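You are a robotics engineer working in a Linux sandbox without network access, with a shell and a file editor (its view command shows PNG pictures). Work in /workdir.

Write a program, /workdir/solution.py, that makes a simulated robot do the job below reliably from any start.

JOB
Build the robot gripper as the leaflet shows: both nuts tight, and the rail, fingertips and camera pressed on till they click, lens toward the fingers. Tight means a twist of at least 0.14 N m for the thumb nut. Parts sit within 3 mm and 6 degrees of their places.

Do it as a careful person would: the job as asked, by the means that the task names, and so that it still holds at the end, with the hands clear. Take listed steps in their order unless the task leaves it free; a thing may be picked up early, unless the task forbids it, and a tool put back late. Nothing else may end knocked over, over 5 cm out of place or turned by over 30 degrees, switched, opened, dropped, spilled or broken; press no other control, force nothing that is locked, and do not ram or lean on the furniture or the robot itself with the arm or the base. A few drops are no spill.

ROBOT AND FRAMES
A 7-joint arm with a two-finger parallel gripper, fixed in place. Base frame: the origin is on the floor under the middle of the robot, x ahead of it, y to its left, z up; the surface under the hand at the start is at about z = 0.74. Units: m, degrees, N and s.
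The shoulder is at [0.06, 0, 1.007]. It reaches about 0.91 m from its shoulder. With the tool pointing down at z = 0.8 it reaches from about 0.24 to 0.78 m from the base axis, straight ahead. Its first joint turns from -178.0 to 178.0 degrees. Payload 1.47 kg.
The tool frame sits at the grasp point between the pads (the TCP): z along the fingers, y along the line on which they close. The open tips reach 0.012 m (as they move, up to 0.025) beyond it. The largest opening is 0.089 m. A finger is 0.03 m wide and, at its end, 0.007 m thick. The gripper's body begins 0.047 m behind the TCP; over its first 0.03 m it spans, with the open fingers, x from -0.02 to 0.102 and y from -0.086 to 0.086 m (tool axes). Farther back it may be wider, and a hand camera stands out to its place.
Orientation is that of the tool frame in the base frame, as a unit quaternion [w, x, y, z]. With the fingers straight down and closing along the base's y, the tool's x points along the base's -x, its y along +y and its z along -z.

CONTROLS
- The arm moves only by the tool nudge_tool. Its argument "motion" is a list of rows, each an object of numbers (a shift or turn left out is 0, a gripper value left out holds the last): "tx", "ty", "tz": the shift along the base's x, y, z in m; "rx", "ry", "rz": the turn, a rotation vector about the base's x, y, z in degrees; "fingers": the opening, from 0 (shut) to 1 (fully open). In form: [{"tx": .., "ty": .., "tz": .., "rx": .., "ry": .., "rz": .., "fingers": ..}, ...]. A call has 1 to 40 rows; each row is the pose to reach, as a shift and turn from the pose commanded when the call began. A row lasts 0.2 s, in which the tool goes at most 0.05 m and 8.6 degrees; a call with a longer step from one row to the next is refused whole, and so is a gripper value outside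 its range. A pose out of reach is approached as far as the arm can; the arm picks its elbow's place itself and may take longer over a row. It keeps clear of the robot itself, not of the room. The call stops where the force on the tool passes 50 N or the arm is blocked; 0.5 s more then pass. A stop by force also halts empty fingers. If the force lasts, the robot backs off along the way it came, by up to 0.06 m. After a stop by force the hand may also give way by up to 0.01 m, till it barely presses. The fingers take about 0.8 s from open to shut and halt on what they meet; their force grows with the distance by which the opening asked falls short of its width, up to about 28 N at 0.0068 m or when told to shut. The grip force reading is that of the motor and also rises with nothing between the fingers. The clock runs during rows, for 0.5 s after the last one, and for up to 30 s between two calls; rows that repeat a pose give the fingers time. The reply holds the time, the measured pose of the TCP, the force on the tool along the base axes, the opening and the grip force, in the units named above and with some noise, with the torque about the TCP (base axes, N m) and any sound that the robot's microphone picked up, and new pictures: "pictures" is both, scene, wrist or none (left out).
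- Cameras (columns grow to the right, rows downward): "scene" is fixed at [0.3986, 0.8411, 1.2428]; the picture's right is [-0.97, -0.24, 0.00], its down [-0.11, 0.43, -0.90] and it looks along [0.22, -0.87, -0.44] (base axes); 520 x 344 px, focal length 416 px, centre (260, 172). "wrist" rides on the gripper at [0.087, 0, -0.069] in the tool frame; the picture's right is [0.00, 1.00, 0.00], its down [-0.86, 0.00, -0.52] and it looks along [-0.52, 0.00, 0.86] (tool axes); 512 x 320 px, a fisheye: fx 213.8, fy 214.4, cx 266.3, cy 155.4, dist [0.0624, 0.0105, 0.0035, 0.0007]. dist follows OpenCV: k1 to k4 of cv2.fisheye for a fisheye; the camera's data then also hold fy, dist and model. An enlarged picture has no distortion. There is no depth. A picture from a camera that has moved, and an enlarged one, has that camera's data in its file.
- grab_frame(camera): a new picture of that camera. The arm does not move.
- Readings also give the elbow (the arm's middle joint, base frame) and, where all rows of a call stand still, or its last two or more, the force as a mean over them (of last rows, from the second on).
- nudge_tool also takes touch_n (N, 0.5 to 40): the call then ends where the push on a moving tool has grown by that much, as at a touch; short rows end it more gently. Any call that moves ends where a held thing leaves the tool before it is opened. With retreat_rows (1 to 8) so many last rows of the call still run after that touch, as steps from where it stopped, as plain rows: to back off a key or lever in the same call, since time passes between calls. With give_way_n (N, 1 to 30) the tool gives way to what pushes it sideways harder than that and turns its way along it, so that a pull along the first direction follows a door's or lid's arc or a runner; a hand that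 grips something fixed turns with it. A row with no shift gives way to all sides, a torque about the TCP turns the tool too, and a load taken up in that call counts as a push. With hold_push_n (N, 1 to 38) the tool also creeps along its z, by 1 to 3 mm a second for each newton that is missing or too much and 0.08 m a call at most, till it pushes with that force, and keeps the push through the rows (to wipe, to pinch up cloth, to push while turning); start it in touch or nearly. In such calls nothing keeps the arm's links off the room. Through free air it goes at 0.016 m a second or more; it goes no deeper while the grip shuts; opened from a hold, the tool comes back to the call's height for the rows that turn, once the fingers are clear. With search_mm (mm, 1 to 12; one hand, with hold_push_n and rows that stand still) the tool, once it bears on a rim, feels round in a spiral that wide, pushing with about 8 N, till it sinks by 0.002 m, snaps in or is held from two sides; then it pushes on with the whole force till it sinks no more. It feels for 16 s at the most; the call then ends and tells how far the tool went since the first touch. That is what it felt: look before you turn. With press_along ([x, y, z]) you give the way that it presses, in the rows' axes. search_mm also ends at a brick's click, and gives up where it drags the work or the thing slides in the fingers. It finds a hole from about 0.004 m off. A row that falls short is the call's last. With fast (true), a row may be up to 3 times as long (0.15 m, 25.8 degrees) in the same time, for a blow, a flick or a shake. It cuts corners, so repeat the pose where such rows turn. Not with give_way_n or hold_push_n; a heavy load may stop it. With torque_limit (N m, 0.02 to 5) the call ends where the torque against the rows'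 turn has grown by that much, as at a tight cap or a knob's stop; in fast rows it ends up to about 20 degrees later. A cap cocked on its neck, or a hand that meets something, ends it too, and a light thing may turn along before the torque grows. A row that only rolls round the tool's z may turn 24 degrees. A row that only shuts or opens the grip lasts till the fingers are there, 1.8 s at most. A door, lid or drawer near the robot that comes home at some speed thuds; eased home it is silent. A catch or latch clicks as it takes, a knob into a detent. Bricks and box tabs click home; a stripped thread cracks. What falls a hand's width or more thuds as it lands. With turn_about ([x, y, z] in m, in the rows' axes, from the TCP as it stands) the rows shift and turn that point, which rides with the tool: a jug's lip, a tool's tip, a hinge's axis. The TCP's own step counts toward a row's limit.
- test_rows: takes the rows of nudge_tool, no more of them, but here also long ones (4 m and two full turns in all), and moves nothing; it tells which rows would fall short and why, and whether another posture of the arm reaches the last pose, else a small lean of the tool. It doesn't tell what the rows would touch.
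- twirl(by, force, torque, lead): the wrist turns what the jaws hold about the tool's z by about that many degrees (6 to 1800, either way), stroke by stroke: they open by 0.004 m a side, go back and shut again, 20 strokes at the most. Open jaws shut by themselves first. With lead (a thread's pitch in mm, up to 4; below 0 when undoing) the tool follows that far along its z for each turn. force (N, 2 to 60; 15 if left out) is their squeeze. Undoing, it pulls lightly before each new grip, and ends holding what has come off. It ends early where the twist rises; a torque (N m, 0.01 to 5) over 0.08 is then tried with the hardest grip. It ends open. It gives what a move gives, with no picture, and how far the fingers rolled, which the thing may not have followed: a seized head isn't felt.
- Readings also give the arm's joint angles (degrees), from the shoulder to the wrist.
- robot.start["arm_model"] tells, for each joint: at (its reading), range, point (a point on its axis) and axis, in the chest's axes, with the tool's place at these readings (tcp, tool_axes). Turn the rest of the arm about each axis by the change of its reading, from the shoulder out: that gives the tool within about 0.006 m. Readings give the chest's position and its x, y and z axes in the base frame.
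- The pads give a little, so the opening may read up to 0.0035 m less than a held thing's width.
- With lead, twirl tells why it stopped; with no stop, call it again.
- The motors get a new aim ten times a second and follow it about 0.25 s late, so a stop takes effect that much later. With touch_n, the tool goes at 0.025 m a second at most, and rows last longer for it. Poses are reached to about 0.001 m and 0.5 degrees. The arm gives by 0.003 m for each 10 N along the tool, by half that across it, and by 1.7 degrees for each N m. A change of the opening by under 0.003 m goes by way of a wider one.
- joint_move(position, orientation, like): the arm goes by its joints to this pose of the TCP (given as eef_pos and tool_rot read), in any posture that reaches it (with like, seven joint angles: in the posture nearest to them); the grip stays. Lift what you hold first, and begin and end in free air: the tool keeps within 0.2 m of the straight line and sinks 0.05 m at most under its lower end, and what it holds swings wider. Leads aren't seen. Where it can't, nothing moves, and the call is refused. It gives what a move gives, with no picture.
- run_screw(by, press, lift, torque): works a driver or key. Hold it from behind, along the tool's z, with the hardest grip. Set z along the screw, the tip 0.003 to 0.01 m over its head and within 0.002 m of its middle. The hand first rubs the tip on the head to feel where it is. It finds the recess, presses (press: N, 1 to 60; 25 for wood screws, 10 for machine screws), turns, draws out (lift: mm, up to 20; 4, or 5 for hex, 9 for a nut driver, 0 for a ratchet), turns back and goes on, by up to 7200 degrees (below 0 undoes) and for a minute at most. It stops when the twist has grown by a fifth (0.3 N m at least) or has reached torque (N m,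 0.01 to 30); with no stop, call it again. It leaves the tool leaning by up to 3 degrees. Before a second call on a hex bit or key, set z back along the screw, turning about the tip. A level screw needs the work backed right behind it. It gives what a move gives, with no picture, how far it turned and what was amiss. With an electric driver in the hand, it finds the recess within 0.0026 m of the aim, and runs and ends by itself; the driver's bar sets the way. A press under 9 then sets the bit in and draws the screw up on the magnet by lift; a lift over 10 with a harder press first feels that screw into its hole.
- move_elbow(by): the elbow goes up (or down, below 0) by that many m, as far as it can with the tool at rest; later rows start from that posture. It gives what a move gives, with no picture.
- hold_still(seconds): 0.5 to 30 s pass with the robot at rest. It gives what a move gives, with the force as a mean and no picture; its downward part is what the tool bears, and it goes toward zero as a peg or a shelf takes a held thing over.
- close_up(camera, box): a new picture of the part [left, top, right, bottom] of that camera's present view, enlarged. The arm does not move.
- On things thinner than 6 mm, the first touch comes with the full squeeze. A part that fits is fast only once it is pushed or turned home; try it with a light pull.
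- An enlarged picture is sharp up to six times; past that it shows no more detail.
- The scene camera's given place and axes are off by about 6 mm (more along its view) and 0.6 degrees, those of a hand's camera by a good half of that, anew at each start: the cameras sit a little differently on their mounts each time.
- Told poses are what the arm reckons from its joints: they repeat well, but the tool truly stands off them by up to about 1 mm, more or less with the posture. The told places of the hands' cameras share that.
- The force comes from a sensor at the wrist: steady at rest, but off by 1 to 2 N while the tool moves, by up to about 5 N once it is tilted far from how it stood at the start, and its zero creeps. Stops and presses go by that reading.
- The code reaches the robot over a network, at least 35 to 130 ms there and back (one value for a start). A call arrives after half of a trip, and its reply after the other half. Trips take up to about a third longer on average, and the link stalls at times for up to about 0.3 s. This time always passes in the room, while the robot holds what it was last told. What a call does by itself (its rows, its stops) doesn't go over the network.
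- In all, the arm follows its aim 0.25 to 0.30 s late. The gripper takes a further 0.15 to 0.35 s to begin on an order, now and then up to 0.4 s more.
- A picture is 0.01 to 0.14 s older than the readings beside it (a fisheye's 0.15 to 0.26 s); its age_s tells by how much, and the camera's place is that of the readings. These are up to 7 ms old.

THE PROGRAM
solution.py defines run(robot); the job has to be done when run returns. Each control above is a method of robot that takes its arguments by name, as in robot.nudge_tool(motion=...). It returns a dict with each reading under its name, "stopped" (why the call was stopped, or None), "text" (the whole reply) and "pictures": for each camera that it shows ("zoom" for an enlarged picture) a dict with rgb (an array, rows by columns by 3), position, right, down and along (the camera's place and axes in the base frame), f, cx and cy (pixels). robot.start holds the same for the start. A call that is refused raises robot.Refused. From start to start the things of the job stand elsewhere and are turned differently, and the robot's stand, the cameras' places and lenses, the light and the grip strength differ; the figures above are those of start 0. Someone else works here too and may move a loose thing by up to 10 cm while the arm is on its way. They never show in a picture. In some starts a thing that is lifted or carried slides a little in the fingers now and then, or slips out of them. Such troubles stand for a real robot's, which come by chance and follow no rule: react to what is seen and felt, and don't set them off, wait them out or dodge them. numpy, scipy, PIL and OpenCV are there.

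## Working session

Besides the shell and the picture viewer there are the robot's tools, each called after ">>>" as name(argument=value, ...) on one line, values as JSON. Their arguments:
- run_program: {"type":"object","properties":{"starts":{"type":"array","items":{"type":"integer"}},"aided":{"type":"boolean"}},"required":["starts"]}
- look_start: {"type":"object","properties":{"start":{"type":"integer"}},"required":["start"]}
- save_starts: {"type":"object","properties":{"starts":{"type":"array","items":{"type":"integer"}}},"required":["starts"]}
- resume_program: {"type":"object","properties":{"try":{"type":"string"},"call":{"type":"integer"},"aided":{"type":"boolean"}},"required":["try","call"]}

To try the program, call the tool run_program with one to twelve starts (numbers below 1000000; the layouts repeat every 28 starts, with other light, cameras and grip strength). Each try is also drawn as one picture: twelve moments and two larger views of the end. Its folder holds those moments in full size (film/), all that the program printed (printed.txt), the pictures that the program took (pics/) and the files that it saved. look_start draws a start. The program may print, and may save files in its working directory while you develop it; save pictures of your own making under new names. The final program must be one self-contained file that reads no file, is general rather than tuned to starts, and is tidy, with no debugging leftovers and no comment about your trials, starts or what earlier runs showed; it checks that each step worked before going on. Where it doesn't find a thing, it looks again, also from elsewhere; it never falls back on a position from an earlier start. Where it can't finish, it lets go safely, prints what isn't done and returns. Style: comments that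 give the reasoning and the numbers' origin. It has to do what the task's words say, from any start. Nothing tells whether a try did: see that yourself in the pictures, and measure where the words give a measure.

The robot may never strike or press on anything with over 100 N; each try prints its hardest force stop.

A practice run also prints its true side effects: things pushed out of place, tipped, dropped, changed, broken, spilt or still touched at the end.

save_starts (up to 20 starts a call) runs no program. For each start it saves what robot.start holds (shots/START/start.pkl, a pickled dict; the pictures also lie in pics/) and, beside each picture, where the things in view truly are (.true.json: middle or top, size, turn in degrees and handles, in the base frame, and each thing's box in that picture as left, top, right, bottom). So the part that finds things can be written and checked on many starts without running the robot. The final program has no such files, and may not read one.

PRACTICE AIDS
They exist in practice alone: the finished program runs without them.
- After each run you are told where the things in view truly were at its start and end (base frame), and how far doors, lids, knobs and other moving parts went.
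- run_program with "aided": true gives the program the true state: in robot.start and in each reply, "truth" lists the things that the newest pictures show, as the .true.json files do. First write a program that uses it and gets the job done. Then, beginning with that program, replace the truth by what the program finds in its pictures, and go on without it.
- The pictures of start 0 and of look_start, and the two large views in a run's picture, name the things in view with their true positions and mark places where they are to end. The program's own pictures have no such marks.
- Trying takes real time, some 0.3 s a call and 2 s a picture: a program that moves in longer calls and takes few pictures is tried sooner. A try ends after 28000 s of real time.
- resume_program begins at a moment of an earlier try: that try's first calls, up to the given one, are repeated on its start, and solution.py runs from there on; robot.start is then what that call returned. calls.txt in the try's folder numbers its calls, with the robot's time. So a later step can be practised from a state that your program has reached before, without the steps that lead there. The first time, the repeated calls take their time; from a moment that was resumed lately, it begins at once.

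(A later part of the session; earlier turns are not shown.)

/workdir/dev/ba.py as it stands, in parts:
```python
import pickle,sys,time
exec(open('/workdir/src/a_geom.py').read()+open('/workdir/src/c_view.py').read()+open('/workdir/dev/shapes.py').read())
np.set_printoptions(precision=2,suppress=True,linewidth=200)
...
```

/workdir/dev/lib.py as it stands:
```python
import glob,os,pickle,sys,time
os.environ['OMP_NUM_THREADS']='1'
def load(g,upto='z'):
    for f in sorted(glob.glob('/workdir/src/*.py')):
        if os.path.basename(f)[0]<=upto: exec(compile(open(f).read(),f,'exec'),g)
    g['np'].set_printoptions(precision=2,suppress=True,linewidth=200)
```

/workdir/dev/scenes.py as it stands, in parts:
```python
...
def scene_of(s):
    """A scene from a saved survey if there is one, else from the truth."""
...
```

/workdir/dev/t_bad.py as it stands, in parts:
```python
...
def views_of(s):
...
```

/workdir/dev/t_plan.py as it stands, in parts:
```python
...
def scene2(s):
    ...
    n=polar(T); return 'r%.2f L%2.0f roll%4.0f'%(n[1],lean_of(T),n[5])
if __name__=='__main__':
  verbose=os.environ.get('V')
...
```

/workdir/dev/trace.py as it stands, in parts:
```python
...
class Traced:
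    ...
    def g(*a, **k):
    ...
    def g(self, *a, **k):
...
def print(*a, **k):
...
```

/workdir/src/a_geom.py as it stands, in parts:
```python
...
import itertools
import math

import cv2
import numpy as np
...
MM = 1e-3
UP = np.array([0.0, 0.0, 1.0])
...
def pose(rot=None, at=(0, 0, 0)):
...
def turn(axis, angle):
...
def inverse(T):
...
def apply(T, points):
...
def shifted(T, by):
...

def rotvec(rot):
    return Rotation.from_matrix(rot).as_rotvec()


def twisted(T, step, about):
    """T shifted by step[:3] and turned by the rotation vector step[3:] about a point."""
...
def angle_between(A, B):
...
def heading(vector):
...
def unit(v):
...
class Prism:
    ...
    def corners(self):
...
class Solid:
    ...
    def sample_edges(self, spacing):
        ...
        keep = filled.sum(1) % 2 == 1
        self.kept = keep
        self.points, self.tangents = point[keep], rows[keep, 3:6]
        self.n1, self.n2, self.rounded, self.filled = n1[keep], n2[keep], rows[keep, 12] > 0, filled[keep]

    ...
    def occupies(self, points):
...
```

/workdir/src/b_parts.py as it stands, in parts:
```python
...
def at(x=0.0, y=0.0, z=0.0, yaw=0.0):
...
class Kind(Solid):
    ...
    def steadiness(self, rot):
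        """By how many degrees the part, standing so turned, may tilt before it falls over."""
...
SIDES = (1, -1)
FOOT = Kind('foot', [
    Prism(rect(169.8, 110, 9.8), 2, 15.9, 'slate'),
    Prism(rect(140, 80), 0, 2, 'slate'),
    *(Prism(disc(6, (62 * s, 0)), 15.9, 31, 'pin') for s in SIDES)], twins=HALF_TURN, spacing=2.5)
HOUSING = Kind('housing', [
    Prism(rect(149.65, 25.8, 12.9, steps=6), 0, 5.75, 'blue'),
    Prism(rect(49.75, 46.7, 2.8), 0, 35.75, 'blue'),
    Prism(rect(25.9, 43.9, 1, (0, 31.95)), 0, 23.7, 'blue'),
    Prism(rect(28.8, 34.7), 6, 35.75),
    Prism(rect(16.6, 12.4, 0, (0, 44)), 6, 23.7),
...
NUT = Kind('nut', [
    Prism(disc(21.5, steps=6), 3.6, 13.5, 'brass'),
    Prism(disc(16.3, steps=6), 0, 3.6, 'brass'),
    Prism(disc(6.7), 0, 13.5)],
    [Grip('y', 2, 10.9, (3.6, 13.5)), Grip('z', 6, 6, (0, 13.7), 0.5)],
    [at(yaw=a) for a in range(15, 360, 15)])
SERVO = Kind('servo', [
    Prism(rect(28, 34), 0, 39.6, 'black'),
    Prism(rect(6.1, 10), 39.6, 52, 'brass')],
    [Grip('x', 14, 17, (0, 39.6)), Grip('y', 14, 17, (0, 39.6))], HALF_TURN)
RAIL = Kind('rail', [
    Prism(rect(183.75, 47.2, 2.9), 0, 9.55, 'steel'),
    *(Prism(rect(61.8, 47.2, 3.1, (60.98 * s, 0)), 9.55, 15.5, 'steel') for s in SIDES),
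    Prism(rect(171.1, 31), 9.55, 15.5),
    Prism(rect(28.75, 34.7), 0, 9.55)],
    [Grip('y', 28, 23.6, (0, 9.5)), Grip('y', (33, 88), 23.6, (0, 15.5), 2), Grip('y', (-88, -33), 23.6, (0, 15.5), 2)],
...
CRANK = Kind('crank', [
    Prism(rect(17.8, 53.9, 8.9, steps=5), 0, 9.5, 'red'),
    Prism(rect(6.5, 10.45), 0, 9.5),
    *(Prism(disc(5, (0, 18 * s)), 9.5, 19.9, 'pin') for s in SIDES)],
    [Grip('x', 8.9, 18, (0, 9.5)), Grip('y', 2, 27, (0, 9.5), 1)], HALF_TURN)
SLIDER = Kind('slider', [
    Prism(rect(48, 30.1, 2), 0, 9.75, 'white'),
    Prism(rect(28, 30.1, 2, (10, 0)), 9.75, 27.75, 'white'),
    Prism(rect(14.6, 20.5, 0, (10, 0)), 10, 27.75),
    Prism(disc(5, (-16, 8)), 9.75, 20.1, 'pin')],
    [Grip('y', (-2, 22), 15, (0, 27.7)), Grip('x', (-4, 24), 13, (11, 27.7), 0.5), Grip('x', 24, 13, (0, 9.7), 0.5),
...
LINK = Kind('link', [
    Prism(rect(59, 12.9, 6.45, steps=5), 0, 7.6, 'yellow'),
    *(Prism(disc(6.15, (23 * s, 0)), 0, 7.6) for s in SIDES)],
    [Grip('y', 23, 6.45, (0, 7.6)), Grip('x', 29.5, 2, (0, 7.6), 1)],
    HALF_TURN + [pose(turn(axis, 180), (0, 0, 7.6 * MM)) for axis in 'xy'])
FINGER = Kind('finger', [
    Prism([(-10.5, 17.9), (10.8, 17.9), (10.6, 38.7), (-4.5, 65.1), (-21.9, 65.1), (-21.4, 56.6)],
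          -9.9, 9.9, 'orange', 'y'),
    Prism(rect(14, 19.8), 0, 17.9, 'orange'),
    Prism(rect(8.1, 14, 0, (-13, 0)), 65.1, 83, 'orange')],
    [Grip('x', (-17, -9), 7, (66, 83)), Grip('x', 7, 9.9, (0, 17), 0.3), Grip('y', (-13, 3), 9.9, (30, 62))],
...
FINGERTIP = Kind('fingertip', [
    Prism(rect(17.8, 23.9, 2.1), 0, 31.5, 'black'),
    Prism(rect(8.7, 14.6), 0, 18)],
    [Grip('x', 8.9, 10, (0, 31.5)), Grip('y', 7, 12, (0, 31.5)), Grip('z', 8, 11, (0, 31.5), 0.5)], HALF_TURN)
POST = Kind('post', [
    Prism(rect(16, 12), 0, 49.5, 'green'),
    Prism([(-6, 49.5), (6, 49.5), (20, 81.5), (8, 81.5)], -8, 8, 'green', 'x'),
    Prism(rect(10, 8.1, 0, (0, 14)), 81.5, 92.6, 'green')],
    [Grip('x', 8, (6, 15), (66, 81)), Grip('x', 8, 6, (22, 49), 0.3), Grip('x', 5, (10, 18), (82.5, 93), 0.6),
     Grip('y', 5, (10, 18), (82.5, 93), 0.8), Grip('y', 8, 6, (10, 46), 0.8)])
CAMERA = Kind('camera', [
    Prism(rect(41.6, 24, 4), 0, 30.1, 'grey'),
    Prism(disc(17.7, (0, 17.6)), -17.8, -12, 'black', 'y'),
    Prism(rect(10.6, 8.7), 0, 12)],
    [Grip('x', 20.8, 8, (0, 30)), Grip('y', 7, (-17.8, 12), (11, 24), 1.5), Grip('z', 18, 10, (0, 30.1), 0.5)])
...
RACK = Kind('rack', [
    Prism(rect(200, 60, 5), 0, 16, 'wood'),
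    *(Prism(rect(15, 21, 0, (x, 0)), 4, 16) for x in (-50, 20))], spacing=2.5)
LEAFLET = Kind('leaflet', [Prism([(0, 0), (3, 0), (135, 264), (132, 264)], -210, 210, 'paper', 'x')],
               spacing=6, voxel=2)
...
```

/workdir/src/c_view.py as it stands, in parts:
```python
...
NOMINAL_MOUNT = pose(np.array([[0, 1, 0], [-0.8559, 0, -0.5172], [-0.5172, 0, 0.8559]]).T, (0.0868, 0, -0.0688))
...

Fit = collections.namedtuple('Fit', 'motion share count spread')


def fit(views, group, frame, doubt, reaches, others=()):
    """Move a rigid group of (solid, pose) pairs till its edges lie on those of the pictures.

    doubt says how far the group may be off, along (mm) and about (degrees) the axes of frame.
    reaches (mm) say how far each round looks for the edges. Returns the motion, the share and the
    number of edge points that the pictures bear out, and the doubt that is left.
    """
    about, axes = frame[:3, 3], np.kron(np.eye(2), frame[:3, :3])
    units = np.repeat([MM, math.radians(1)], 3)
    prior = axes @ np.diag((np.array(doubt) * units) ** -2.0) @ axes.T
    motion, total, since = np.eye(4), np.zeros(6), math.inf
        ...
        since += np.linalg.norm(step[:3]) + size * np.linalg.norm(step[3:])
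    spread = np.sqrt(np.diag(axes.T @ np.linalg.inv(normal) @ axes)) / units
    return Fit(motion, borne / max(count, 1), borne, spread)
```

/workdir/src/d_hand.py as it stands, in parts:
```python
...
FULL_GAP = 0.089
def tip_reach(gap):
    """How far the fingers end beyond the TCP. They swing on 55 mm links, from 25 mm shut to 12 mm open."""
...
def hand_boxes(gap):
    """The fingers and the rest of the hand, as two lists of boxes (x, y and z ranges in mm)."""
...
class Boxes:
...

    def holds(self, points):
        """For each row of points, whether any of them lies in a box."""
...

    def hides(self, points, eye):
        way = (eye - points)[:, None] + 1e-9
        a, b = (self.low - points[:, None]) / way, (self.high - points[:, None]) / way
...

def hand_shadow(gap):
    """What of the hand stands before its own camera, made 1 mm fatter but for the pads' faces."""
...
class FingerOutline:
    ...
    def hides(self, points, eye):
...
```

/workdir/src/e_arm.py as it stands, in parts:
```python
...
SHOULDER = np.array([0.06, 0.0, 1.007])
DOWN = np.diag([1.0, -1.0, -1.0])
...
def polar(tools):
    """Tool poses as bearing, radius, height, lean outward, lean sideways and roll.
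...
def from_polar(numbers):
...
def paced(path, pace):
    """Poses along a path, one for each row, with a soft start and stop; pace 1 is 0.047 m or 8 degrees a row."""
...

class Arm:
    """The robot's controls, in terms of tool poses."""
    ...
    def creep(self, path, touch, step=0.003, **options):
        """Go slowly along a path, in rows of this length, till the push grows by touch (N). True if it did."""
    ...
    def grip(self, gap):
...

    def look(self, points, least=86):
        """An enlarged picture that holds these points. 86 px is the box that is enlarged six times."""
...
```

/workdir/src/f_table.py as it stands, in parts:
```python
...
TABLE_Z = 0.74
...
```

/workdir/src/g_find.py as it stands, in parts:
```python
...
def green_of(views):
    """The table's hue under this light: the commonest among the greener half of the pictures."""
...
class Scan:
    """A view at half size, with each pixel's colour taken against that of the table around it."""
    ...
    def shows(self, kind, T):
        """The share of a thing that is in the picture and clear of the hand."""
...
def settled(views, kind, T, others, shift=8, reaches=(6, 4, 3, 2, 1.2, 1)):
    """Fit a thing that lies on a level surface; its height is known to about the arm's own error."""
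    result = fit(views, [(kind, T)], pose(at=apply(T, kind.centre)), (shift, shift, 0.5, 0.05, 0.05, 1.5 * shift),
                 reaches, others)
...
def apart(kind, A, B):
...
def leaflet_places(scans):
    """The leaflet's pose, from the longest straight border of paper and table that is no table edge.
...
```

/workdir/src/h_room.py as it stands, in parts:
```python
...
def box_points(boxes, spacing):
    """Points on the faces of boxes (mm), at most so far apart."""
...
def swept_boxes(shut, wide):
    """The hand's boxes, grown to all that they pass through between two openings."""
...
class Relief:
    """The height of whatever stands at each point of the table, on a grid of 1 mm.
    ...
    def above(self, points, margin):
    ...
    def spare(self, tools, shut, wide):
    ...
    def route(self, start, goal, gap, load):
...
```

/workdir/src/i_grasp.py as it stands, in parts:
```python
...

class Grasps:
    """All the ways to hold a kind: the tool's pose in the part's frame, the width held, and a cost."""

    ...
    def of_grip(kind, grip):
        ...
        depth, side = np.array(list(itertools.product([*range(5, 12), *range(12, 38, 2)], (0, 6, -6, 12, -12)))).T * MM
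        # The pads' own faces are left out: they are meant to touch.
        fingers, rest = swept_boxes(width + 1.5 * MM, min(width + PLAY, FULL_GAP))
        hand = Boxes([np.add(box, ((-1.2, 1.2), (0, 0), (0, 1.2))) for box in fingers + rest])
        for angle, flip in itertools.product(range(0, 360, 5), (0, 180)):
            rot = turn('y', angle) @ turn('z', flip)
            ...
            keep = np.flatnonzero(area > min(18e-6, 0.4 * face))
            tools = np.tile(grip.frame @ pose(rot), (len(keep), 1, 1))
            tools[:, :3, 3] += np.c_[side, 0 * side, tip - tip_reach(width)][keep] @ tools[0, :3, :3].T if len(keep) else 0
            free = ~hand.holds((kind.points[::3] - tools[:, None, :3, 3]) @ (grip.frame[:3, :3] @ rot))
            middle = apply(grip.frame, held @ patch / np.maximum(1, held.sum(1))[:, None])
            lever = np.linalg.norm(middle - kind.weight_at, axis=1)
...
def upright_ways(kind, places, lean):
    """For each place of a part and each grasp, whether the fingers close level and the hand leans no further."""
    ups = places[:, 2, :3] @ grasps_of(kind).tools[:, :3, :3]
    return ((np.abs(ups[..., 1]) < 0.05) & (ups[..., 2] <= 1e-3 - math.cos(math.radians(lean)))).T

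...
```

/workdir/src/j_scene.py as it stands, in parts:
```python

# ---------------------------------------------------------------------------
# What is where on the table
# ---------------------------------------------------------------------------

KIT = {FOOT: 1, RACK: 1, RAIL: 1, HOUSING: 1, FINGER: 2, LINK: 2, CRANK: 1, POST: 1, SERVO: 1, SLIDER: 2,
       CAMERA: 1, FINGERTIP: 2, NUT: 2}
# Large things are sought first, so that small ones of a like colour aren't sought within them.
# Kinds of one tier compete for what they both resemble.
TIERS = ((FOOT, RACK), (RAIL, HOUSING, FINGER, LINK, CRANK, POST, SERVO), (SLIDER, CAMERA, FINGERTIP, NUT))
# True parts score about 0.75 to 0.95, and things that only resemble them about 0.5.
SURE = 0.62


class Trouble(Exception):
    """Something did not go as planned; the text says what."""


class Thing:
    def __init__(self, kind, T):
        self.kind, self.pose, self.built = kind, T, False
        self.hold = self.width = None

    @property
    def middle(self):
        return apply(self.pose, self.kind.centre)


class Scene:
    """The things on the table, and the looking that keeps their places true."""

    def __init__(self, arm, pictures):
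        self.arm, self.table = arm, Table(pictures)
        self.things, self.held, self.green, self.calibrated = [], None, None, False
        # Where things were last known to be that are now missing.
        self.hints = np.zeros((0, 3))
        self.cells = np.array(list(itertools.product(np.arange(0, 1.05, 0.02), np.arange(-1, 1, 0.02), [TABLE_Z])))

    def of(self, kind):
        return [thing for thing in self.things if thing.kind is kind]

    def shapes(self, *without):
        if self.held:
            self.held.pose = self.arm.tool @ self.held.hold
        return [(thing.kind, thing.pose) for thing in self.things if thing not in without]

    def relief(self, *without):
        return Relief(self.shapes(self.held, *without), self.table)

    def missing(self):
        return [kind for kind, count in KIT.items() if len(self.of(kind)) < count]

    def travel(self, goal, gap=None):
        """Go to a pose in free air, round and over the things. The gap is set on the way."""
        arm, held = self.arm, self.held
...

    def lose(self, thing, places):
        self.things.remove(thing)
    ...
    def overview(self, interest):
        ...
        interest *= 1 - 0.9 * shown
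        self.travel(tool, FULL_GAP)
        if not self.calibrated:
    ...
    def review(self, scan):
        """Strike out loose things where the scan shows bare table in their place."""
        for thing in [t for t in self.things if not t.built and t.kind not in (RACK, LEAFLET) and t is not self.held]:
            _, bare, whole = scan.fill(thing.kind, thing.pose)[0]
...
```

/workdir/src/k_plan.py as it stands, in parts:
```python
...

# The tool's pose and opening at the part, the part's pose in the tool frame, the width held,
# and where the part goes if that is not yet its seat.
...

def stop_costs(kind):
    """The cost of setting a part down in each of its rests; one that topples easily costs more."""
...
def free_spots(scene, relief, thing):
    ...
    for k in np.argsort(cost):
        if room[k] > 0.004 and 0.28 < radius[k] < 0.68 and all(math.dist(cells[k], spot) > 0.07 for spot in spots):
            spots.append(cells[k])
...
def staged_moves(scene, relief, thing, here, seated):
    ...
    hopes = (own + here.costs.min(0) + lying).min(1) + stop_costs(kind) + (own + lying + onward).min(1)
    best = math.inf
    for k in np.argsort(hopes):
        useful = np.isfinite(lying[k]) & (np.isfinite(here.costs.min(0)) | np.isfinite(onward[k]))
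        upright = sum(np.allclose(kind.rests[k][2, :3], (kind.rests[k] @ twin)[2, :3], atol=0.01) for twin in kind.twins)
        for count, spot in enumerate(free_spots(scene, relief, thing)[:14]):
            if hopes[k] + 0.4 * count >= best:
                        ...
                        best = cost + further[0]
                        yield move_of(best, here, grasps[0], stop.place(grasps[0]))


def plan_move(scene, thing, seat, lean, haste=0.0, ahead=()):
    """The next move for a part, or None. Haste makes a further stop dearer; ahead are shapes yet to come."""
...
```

View /tmp/a.png

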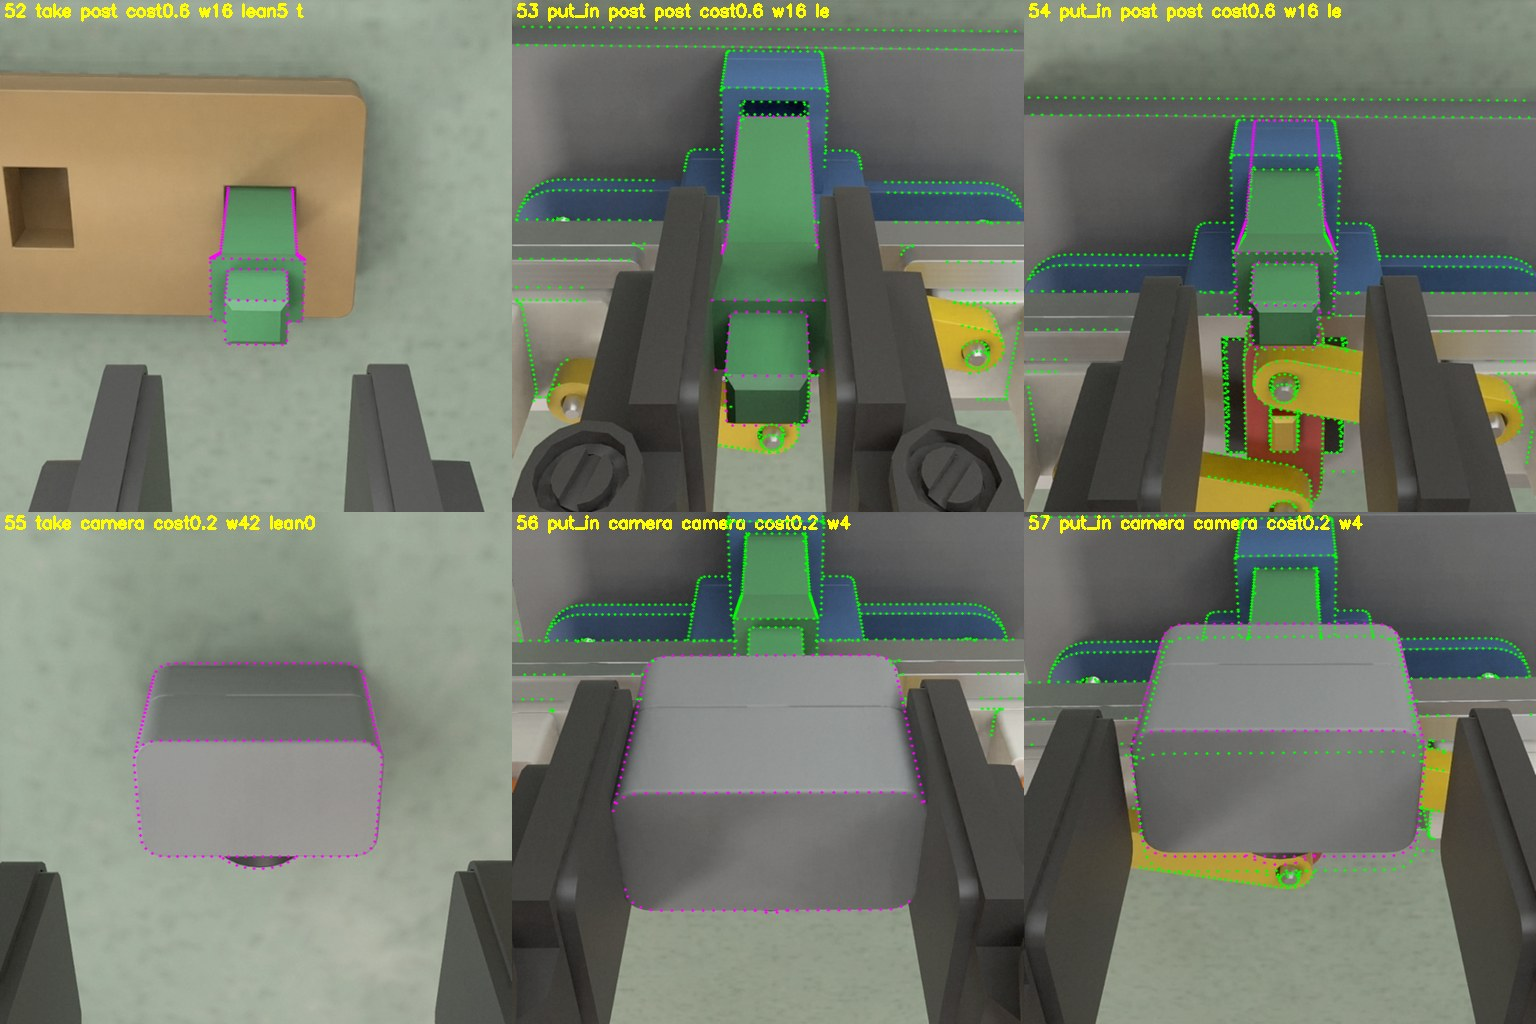

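```bash
cd /workdir
python - <<'EOF'
import re
p='src/i_grasp.py'; s=open(p).read()
old=s[s.index("        # The pads' own faces are left out"):s.index("        for angle, flip in")]
new='''        # The hand keeps 1 to 2 mm from the part, but for the pads' faces, which are meant to touch.
        fingers, rest = swept_boxes(width + 3.5 * MM, min(width + PLAY, FULL_GAP))
        boxes = [np.add(box, ((-1.2, 1.2), (-1, 1), (0, 2))) for box in fingers + rest]
        points = apply(inverse(grip.frame), kind.points)
'''
s=s.replace(old,new)
old=s[s.index("            tools = np.tile(grip.frame"):s.index("            middle = apply(grip.frame")]
new='''            places = np.c_[side, 0 * side, tip - tip_reach(width)][keep]
            tools = np.tile(grip.frame @ pose(rot), (len(keep), 1, 1))
            tools[:, :3, 3] += places @ (grip.frame[:3, :3] @ rot).T
            free = ~struck(boxes, points @ rot, places)
'''
s=s.replace(old,new)
s=s.replace('''class Grasps:
''','''def struck(boxes, points, places):
    """For each of the places, whether the boxes (mm), shifted there, hold any of the points."""
    hit = np.zeros(len(places), bool)
    for low, high in np.moveaxis(np.array(boxes) * MM, -1, 1) if len(places) else ():
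        near = points[((points > low + places.min(0)) & (points < high + places.max(0))).all(1)] - places[:, None]
        hit |= ((near > low) & (near < high)).all(-1).any(-1)
    return hit


class Grasps:
''')
s=s.replace('''    """For each place of a part and each grasp, whether the fingers close level and the hand leans no further."""
    ups = places[:, 2, :3] @ grasps_of(kind).tools[:, :3, :3]
    return ((np.abs(ups[..., 1]) < 0.05) & (ups[..., 2] <= 1e-3 - math.cos(math.radians(lean)))).T''',
'''    """For each place of a part and each grasp, whether the hand leans no further, and sideways by 37 degrees at most."""
    ups = places[:, 2, :3] @ grasps_of(kind).tools[:, :3, :3]
    return ((np.abs(ups[..., 1]) < 0.6) & (ups[..., 2] <= 1e-3 - math.cos(math.radians(lean)))).T''')
open(p,'w').write(s)
p='src/d_hand.py'; s=open(p).read()
old=s[s.index("    def holds(self, points):"):s.index("    def hides(self, points, eye):\n        way = (eye")]
s=s.replace(old,'')
open(p,'w').write(s)
EOF
cat > /tmp/t.py <<'EOF'
import sys; sys.path.insert(0,'dev')
from lib import *; load(globals())
for k in KIT:
    if k.grips:
        t=time.time(); g=grasps_of(k); print(k.name,len(g.costs),'%.1fs'%(time.time()-t),len(k.rests),[int(np.isfinite(w).sum()) for w in lying_ways_of(k)],'%.1fs'%(time.time()-t), ['%.0f'%k.steadiness(r[:3,:3]) for r in k.rests])
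EOF
python /tmp/t.py; python dev/scenes.py
```

```text
rail 27040 0.5s 4 [3114, 0, 13016, 4006] 0.5s ['76', '14', '4', '68']
housing 26308 1.6s 6 [5685, 4969, 2115, 0, 0, 5254] 1.6s ['67', '23', '13', '8', '8', '36']
finger 19116 0.5s 5 [525, 1761, 5890, 525, 2020] 0.5s ['49', '20', '3', '50', '40']
link 26880 0.2s 2 [476, 340] 0.2s ['58', '29']
crank 27296 0.2s 4 [540, 828, 1260, 3170] 0.2s ['60', '26', '6', '9']
post 35234 0.6s 5 [9340, 2282, 2645, 992, 992] 0.7s ['3', '39', '33', '50', '50']
servo 27704 0.2s 4 [7550, 5448, 6928, 8302] 0.2s ['34', '51', '39', '6']
slider 43108 0.5s 6 [3702, 3602, 4882, 4959, 5416, 5348] 0.6s ['54', '4', '28', '35', '36', '25']
camera 41936 0.3s 7 [4696, 3646, 6158, 6158, 3856, 5300, 4088] 0.4s ['36', '9', '20', '19', '49', '22', '38']
fingertip 41744 0.3s 4 [5558, 5140, 7776, 5558] 0.4s ['27', '47', '29', '32']
nut 28104 0.2s 4 [542, 7324, 158, 1426] 0.7s ['47', '7', '61', '6']
0 foot r 0.59 y-dir   88 post r 0.714 dir   14 far: cran0.86 fing0.76 ((np.float64(3.2), 1.2, 'rail'), (np.float64(0.8), 7.3, 'link'))
1 foot r 0.45 y-dir   63 post r 0.685 dir    4 far: rail0.78 fing0.80 nut0.77 ((np.float64(1.8), 0.3, 'finger'), (np.float64(0.9), 1.1, 'fingertip'))
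2 foot r 0.55 y-dir  -13 post r 0.687 dir   11 far: rail0.81 cran0.73 ((np.float64(3.1), 2.0, 'post'), (np.float64(3.1), 2.0, 'post'))
3 foot r 0.45 y-dir   69 post r 0.711 dir    9 far: slid0.93 ((np.float64(525.5), 11.8, 'rail'), (np.float64(281.7), 42.1, 'slider'))
4 foot r 0.61 y-dir   -5 post r 0.778 dir   14 far: nut0.75 ((np.float64(826.3), 20.6, 'servo'), (np.float64(826.3), 20.6, 'servo'))
5 foot r 0.35 y-dir   29 post r 0.683 dir   11 far:  ((np.float64(517.5), 62.6, 'servo'), (np.float64(517.5), 62.6, 'servo'))
6 foot r 0.48 y-dir   47 post r 0.796 dir   10 far: serv0.83 nut0.74 ((np.float64(531.8), 6.6, 'rail'), (np.float64(531.8), 6.6, 'rail'))
7 foot r 0.53 y-dir   11 post r 0.724 dir   20 far: link0.85 serv0.73 ((np.float64(1.5), 0.2, 'crank'), (np.float64(1.0), 1.4, 'fingertip'))
8 foot r 0.53 y-dir  -11 post r 0.695 dir   15 far: rail0.76 ((np.float64(2.0), 0.1, 'foot'), (np.float64(0.6), 0.9, 'link'))
9 foot r 0.43 y-dir   18 post r 0.734 dir   17 far: nut0.79 nut0.74 ((np.float64(3.5), 5.0, 'nut'), (np.float64(1.8), 1.1, 'fingertip'))
10 foot r 0.58 y-dir  -17 post r 0.712 dir   17 far: rail0.73 fing0.77 ((np.float64(1.4), 0.2, 'foot'), (np.float64(0.9), 0.6, 'servo'))
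11 foot r 0.47 y-dir   69 post r 0.749 dir   24 far: link0.83 nut0.82 ((np.float64(349.7), 60.8, 'servo'), (np.float64(349.7), 60.8, 'servo'))
12 foot r 0.60 y-dir   86 post r 0.730 dir   21 far: rail0.76 ((np.float64(963.2), 28.1, 'rail'), (np.float64(963.2), 28.1, 'rail'))
13 foot r 0.52 y-dir   -8 post r 0.714 dir   23 far: link0.76 ((np.float64(765.4), 5.2, 'rail'), (np.float64(232.6), 21.0, 'fingertip'))
14 foot r 0.46 y-dir   86 post r 0.709 dir   15 far: hous0.75 serv0.75 nut0.85 
15 foot r 0.42 y-dir  -90 post r 0.811 dir   24 far: serv0.80 
16 foot r 0.58 y-dir   11 post r 0.776 dir   26 far: slid0.76 fing0.80 
17 foot r 0.53 y-dir  -12 post r 0.723 dir   18 far: rail0.82 
18 foot r 0.42 y-dir   61 post r 0.795 dir   23 far: serv0.81 fing0.79 
19 foot r 0.45 y-dir   87 post r 0.701 dir   13 far: slid0.76 rail0.74 fing0.76 
20 foot r 0.47 y-dir   -5 post r 0.840 dir   35 far: slid0.72 link0.80 nut0.79 rail0.82 
21 foot r 0.52 y-dir   10 post r 0.763 dir   27 far: slid0.79 
22 foot r 0.52 y-dir   -1 post r 0.713 dir   31 far:  
23 foot r 0.52 y-dir   -6 post r 0.710 dir   17 far: serv0.83 fing0.79 nut0.74 
24 foot r 0.60 y-dir  -31 post r 0.673 dir   22 far: hous0.74 serv0.83 cran0.72 slid0.74 rail0.85 
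25 foot r 0.36 y-dir    5 post r 0.748 dir   20 far: serv0.79 link0.81 
26 foot r 0.62 y-dir   23 post r 0.862 dir   31 far: link0.74 slid0.76 rail0.72 fing0.76 
27 foot r 0.41 y-dir   43 post r 0.655 dir   27 far: fing0.78 rail0.74 
```

```bash
cd /workdir && cat > dev/t_map.py <<'EOF'
from t_plan import *
def topview(sc,title):
    S=420; im=np.full((int(1.0*S),int(1.9*S),3),255,np.uint8)
    P=lambda p:np.c_[(0.95-p[:,1])*S,(1.0-p[:,0])*S].astype(np.int32)
    n,o=sc.table.normals,sc.table.offsets
    c=np.array([np.linalg.solve(n[[k,k-1]],o[[k,k-1]]) for k in range(4)]); cv2.fillConvexPoly(im,P(c),(200,230,200))
    for r in (.72,.8,.88): cv2.circle(im,tuple(P(SHOULDER[None])[0]),int(r*S),(150,150,150),1)
    for t in sc.things:
        for pr in t.kind.prisms:
            if pr.colour: cv2.fillConvexPoly(im,cv2.convexHull(P(apply(t.pose,pr.corners()))),(90,90,90) if t.kind is not LEAFLET else (220,220,250))
        cv2.putText(im,t.kind.name[:4],tuple(P(t.middle[None])[0]),0,.4,(0,0,255),1)
    cv2.putText(im,title,(5,20),0,.7,(0,0,0),2); return im
if __name__=='__main__':
    ims=[topview(scene2(int(s)),s) for s in sys.argv[1:]]
    while len(ims)%2: ims.append(ims[0]*0)
    cv2.imwrite('/tmp/a.png',np.vstack([np.hstack(ims[k:k+2]) for k in range(0,len(ims),2)]))
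EOF
cd dev && python t_map.py 6 20 24 11 23 26
```

```text
(no output)
```

View /tmp/a.png

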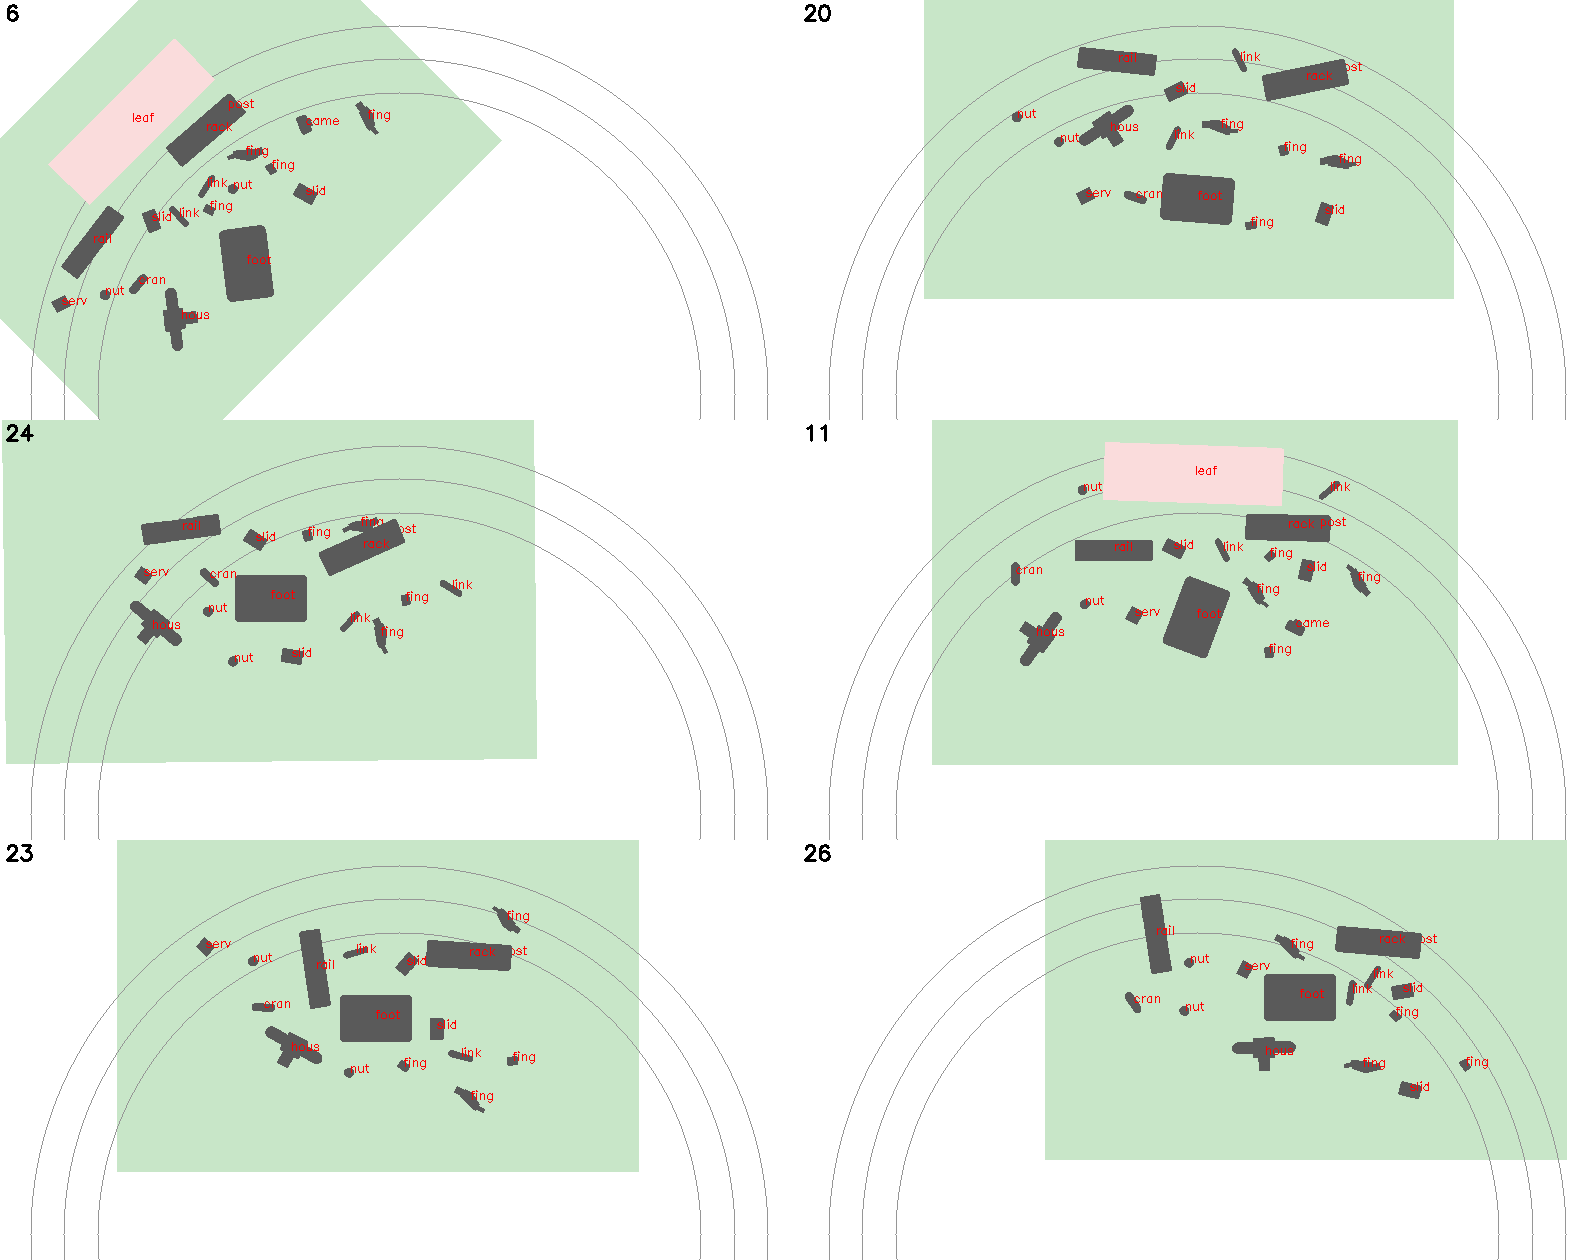

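```bash
cd /workdir && python - <<'EOF'
def sub(p,old,new,count=1):
    s=open(p).read(); assert old in s,(p,old); open(p,'w').write(s.replace(old,new) if count==0 else s.replace(old,new,count))
def cut(p,a,b,new):
    s=open(p).read(); i=s.index(a); j=s.index(b,i) if b else len(s); open(p,'w').write(s[:i]+new+s[j:])
sub('src/a_geom.py',"        self.kept = keep\n","")
sub('src/a_geom.py','''def rotvec(rot):''','''def raised(T, mm):
    return shifted(T, mm * MM * UP)


def rotvec(rot):''')
# multi-start fit
s=open('src/c_view.py').read()
s+='''

def wide_fit(views, group, frame, doubt, others=()):
    """A fit that may have far to go. Edges that run side by side can trap it, so a poor one starts anew from around."""
    reaches = (max(3, 1.2 * max(doubt[:3])), 3, *FINE)
    best = fit(views, group, frame, doubt, reaches, others)
    for step in np.vstack([np.diag(doubt), -np.diag(doubt)]):
        if best.share < 0.88 and np.abs(step).max() >= 2:
            start = frame @ twisted(np.eye(4), 1.5 * step * UNITS, np.zeros(3)) @ inverse(frame)
            result = fit(views, [(solid, start @ T) for solid, T in group], start @ frame, doubt, reaches, others)
            if result.share > best.share + 0.04 and result.count > best.count:
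                best = result._replace(motion=result.motion @ start)
    return best
'''
s=s.replace("""Fit = collections.namedtuple('Fit', 'motion share count spread')
""","""Fit = collections.namedtuple('Fit', 'motion share count')
UNITS = np.repeat([MM, math.radians(1)], 3)
FINE = (2, 1.2, 0.8, 0.5, 0.5)
""").replace("    units = np.repeat([MM, math.radians(1)], 3)\n","").replace("* units) ** -2.0","* UNITS) ** -2.0")
s=s.replace("""    spread = np.sqrt(np.diag(axes.T @ np.linalg.inv(normal) @ axes)) / units
    return Fit(motion, borne / max(count, 1), borne, spread)""","    return Fit(motion, borne / max(count, 1), borne)")
s=s.replace("""Returns the motion, the share and the
    number of edge points that the pictures bear out, and the doubt that is left.""","""Returns the motion, and the share and
    the number of the edge points that the pictures bear out.""")
open('src/c_view.py','w').write(s)
sub('src/g_find.py','''"""Fit a thing that lies on a level surface; its height is known to about the arm's own error."""
    result = fit(views, [(kind, T)], pose(at=apply(T, kind.centre)), (shift, shift, 0.5, 0.05, 0.05, 1.5 * shift),''',
'''"""Fit a thing that lies on a level surface of known height."""
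    result = fit(views, [(kind, T)], pose(at=apply(T, kind.centre)), (shift, shift, 0.02, 0.02, 0.02, 1.5 * shift),''')
# arm
cut('src/e_arm.py','class Arm:','    def look(self','''class Trouble(Exception):
    """Something did not go as planned; the text says what."""


class Arm:
    """The robot's controls, in terms of tool poses."""

    def __init__(self, robot):
        self.robot, self.lens = robot, robot.start['pictures']['wrist']
        self.mount, self.sounds = NOMINAL_MOUNT, []
        self.note(robot.start)

    def note(self, reply, aim=None):
        w, x, y, z = reply['tool_rot']
        self.reply, self.gap = reply, reply['finger_gap']
        self.tool = pose(Rotation.from_quat([x, y, z, w]).as_matrix(), reply['eef_pos'])
        self.sounds += re.findall('snap|pop', str(reply.get('heard')))
        # Rows count from the commanded place, which the joints' steps miss by up to 0.7 mm. It isn't told,
        # so it is reckoned along, and taken from the reading after anything but a plain move.
        self.aim = self.tool[:3, 3].copy()
        if aim is not None and not reply['stopped'] and math.dist(aim, self.aim) < 1.5 * MM:
            self.aim += 0.75 * (aim - self.aim)
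        return reply

    def call(self, control, aim=None, **arguments):
        try:
            return self.note(getattr(self.robot, control)(**arguments), aim)
        except self.robot.Refused as refusal:
            raise Trouble(f'{control} was refused ({refusal})') from refusal

    def aimed(self):
        return pose(self.tool[:3, :3], self.aim)

    def numbers(self):
        """The present pose in polar numbers, with the roll unwrapped to suit the last joint."""
        numbers = polar(self.tool)
        numbers[5] -= 360 * round((numbers[5] + self.reply['joint angles'][6]) / 360)
        return numbers

    def nudge(self, poses, gap=None, **options):
        rows = []
        for T in poses:
            values = np.r_[T[:3, 3] - self.aim, np.degrees(rotvec(T[:3, :3] @ self.tool[:3, :3].T))]
            rows.append(dict(zip(('tx', 'ty', 'tz', 'rx', 'ry', 'rz'), map(float, values))))
            if gap is not None:
                rows[-1]['fingers'] = float(np.clip(gap / FULL_GAP, 0, 1))
        return self.call('nudge_tool', poses[-1][:3, 3], motion=rows, **options)

    def follow(self, path, gap=None, pace=1.0, **options):
        """Go along a path from the present pose. True if nothing stopped the arm."""
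        poses = paced([self.aimed(), *path], pace)
        return not any(self.nudge(poses[k:k + 40], gap, **options)['stopped'] for k in range(0, len(poses), 40))

    def creep(self, path, touch, step=3.0):
        """Go along a path in rows of step (mm) till the push grows by touch (N). True if it did.

        A stop takes 0.25 s and the arm gives 0.3 mm a newton, so the push overshoots by 4 N for each mm of step.
        """
        return not self.follow(path, pace=step / 47, touch_n=touch)

    def grip(self, gap):
        self.nudge([self.aimed()], gap)

    def feel(self, push, reach):
        """Bear down and feel round in a spiral of this reach (mm) for the way in, then push on (N)."""
        self.nudge([self.aimed()] * 3, hold_push_n=push, press_along=[0, 0, -1], search_mm=reach)

    def raise_elbow(self):
        """Clearances are reckoned with the elbow up, from where it drifts as the third joint shows."""
        if abs(self.reply['joint angles'][2]) > 25:
            self.call('move_elbow', by=0.2)

''')
sub('src/a_geom.py','import math\n','import math\nimport re\n')
cut('src/j_scene.py','class Trouble','class Scene','''class Thing:
    def __init__(self, kind, T):
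        self.kind, self.pose, self.built = kind, T, False
        # Whether it lies flat on a surface of known height, and the grasps of it that have failed.
        self.level, self.failed = True, []
        # While it is held: its pose in the tool frame and the fingers' gap.
        self.hold = self.width = None

    @property
    def middle(self):
        return apply(self.pose, self.kind.centre)

    @property
    def corners(self):
        return apply(self.pose, self.kind.corners)


''')
cut('src/j_scene.py','    def travel(self','    def lose(self','''    def loose(self):
        return [thing for thing in self.things if thing.kind.grips and not thing.built and thing is not self.held]

    def around(self, *things):
        """All that may hide these things from the hand camera."""
        return [(hand_shadow(self.arm.gap), self.arm.tool), *self.shapes(*things)]

    def travel(self, goal, gap=None):
        """Go to a pose in free air, round and over the things. The gap is set on the way."""
        arm, held = self.arm, self.held
        load = apply(held.hold, held.kind.points[::4]) if held else np.zeros((0, 3))
        for _ in range(2):
            arm.raise_elbow()
            path = self.relief().route(arm.numbers(), goal, max(arm.gap, gap or 0), load)
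            if path is None:
                raise Trouble('there is no free way for the hand')
            arrived = arm.follow(path, gap, 0.8 if held else 1.0)
            self.check_hold(path)
            if not arrived:
                raise Trouble(f'the arm was {arm.reply["stopped"]}')
            if math.dist(arm.tool[:3, 3], goal[:3, 3]) < 0.004 and angle_between(arm.tool, goal) < 2:
                return
        raise Trouble('the arm fell short of its goal')

    def check_hold(self, path=()):
        """Make sure that a held part is still there; if not, it lies near the last stretch of the path."""
        arm, held = self.arm, self.held
        if held and (arm.gap < held.width - 0.0045 or 'left the tool' in str(arm.reply['stopped'])):
            trail = [(T @ held.hold)[:3, 3] for T in [arm.tool, *path] if math.dist(T[:3, 3], arm.tool[:3, 3]) < 0.08]
            self.lose(held, trail)
            raise Trouble(f'the {held.kind.name} left the fingers')

    def locate(self, thing):
        """Measure a loose thing's pose from where the hand hovers. If it isn't there, it counts as missing."""
        kind = thing.kind
        view = self.arm.look(thing.corners, 130)
        longest = np.argmax((kind.high - kind.low) * np.linalg.norm(thing.pose[:2, :3], axis=0))
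        frame = pose(turn('z', heading(thing.pose[:3, longest])), thing.middle)
        spin = 0.02 if kind is NUT and abs(thing.pose[2, 2]) > 0.9 else 5
        doubt = (4, 4, 0.02, 0.02, 0.02, spin) if thing.level else (3, 3, 1.5, 4, 4, spin)
        result = wide_fit([view], [(kind, thing.pose)], frame, doubt, self.around(thing))
        if result.share < SEEN:
            self.lose(thing, [thing.middle])
            raise Trouble(f'the {kind.name} is not where it was')
        thing.pose = result.motion @ thing.pose

''')
sub('src/j_scene.py','SURE = 0.62\n','SURE = 0.62\n# From close by, 0.75 to 1 of a part\'s edges are borne out, and about 0.3 where it is not.\nSEEN = 0.58\n')
sub('src/j_scene.py','self.travel(tool, FULL_GAP)','self.travel(tool, None if self.held else FULL_GAP)')
sub('src/j_scene.py','''[t for t in self.things if not t.built and t.kind not in (RACK, LEAFLET) and t is not self.held]:''','self.loose():')
sub('src/j_scene.py','''        self.hints = np.zeros((0, 3))
''','''        self.hints = np.zeros((0, 3))
        # Places that seemed bare, but where a part could not be set down.
        self.blocked = []
''')

# planning
cut('src/k_plan.py','# The tool\'s pose and opening at the part','def stop_costs','''# The tool's pose and opening at the part, the part's pose in the tool frame, and the width held. The part goes
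# to a stop on the table or, without one, to its seat; twin is the like turn in which it arrives there.
Move = collections.namedtuple('Move', 'cost thing tool opening hold width stop twin')
# The shut fingers' pose behind a part, and the pull that brings it nearer.
Drag = collections.namedtuple('Drag', 'cost thing tool pull')


def move_of(cost, thing, here, grasp, stop=None, twin=None):
    return Move(cost, thing, here.tool(grasp), here.opening(grasp), inverse(here.grasps.tools[grasp]),
                here.grasps.widths[grasp], stop, twin)


''')
sub('src/k_plan.py','''all(math.dist(cells[k], spot) > 0.07 for spot in spots):''','''all(math.dist(cells[k], p) > 0.07 for p in spots + scene.blocked):''')
sub('src/k_plan.py','yield move_of(best, here, grasps[0], stop.place(grasps[0]))','yield move_of(best, thing, here, grasps[0], stop.place(grasps[0]))')
sub('src/k_plan.py','''    best = math.inf
    for k in np.argsort(hopes):''','''    best, spots = math.inf, free_spots(scene, relief, thing)[:14]
    for k in np.argsort(hopes):''')
sub('src/k_plan.py','enumerate(free_spots(scene, relief, thing)[:14])','enumerate(spots)')
cut('src/k_plan.py','def plan_move(',None,'''def stances_of(thing, relief):
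    """The ways to take a part where it is: first square to it, then ever more askew."""
    grasps = grasps_of(thing.kind)
    for skews in ((0,), (12, -12), (24, -24)):
        here = Stance(thing.kind, thing.pose, relief, skews=skews)
        for tool in thing.failed:
            like = ((grasps.tools[:, :3, :3] * tool[:3, :3]).sum((1, 2)) > 2.9)
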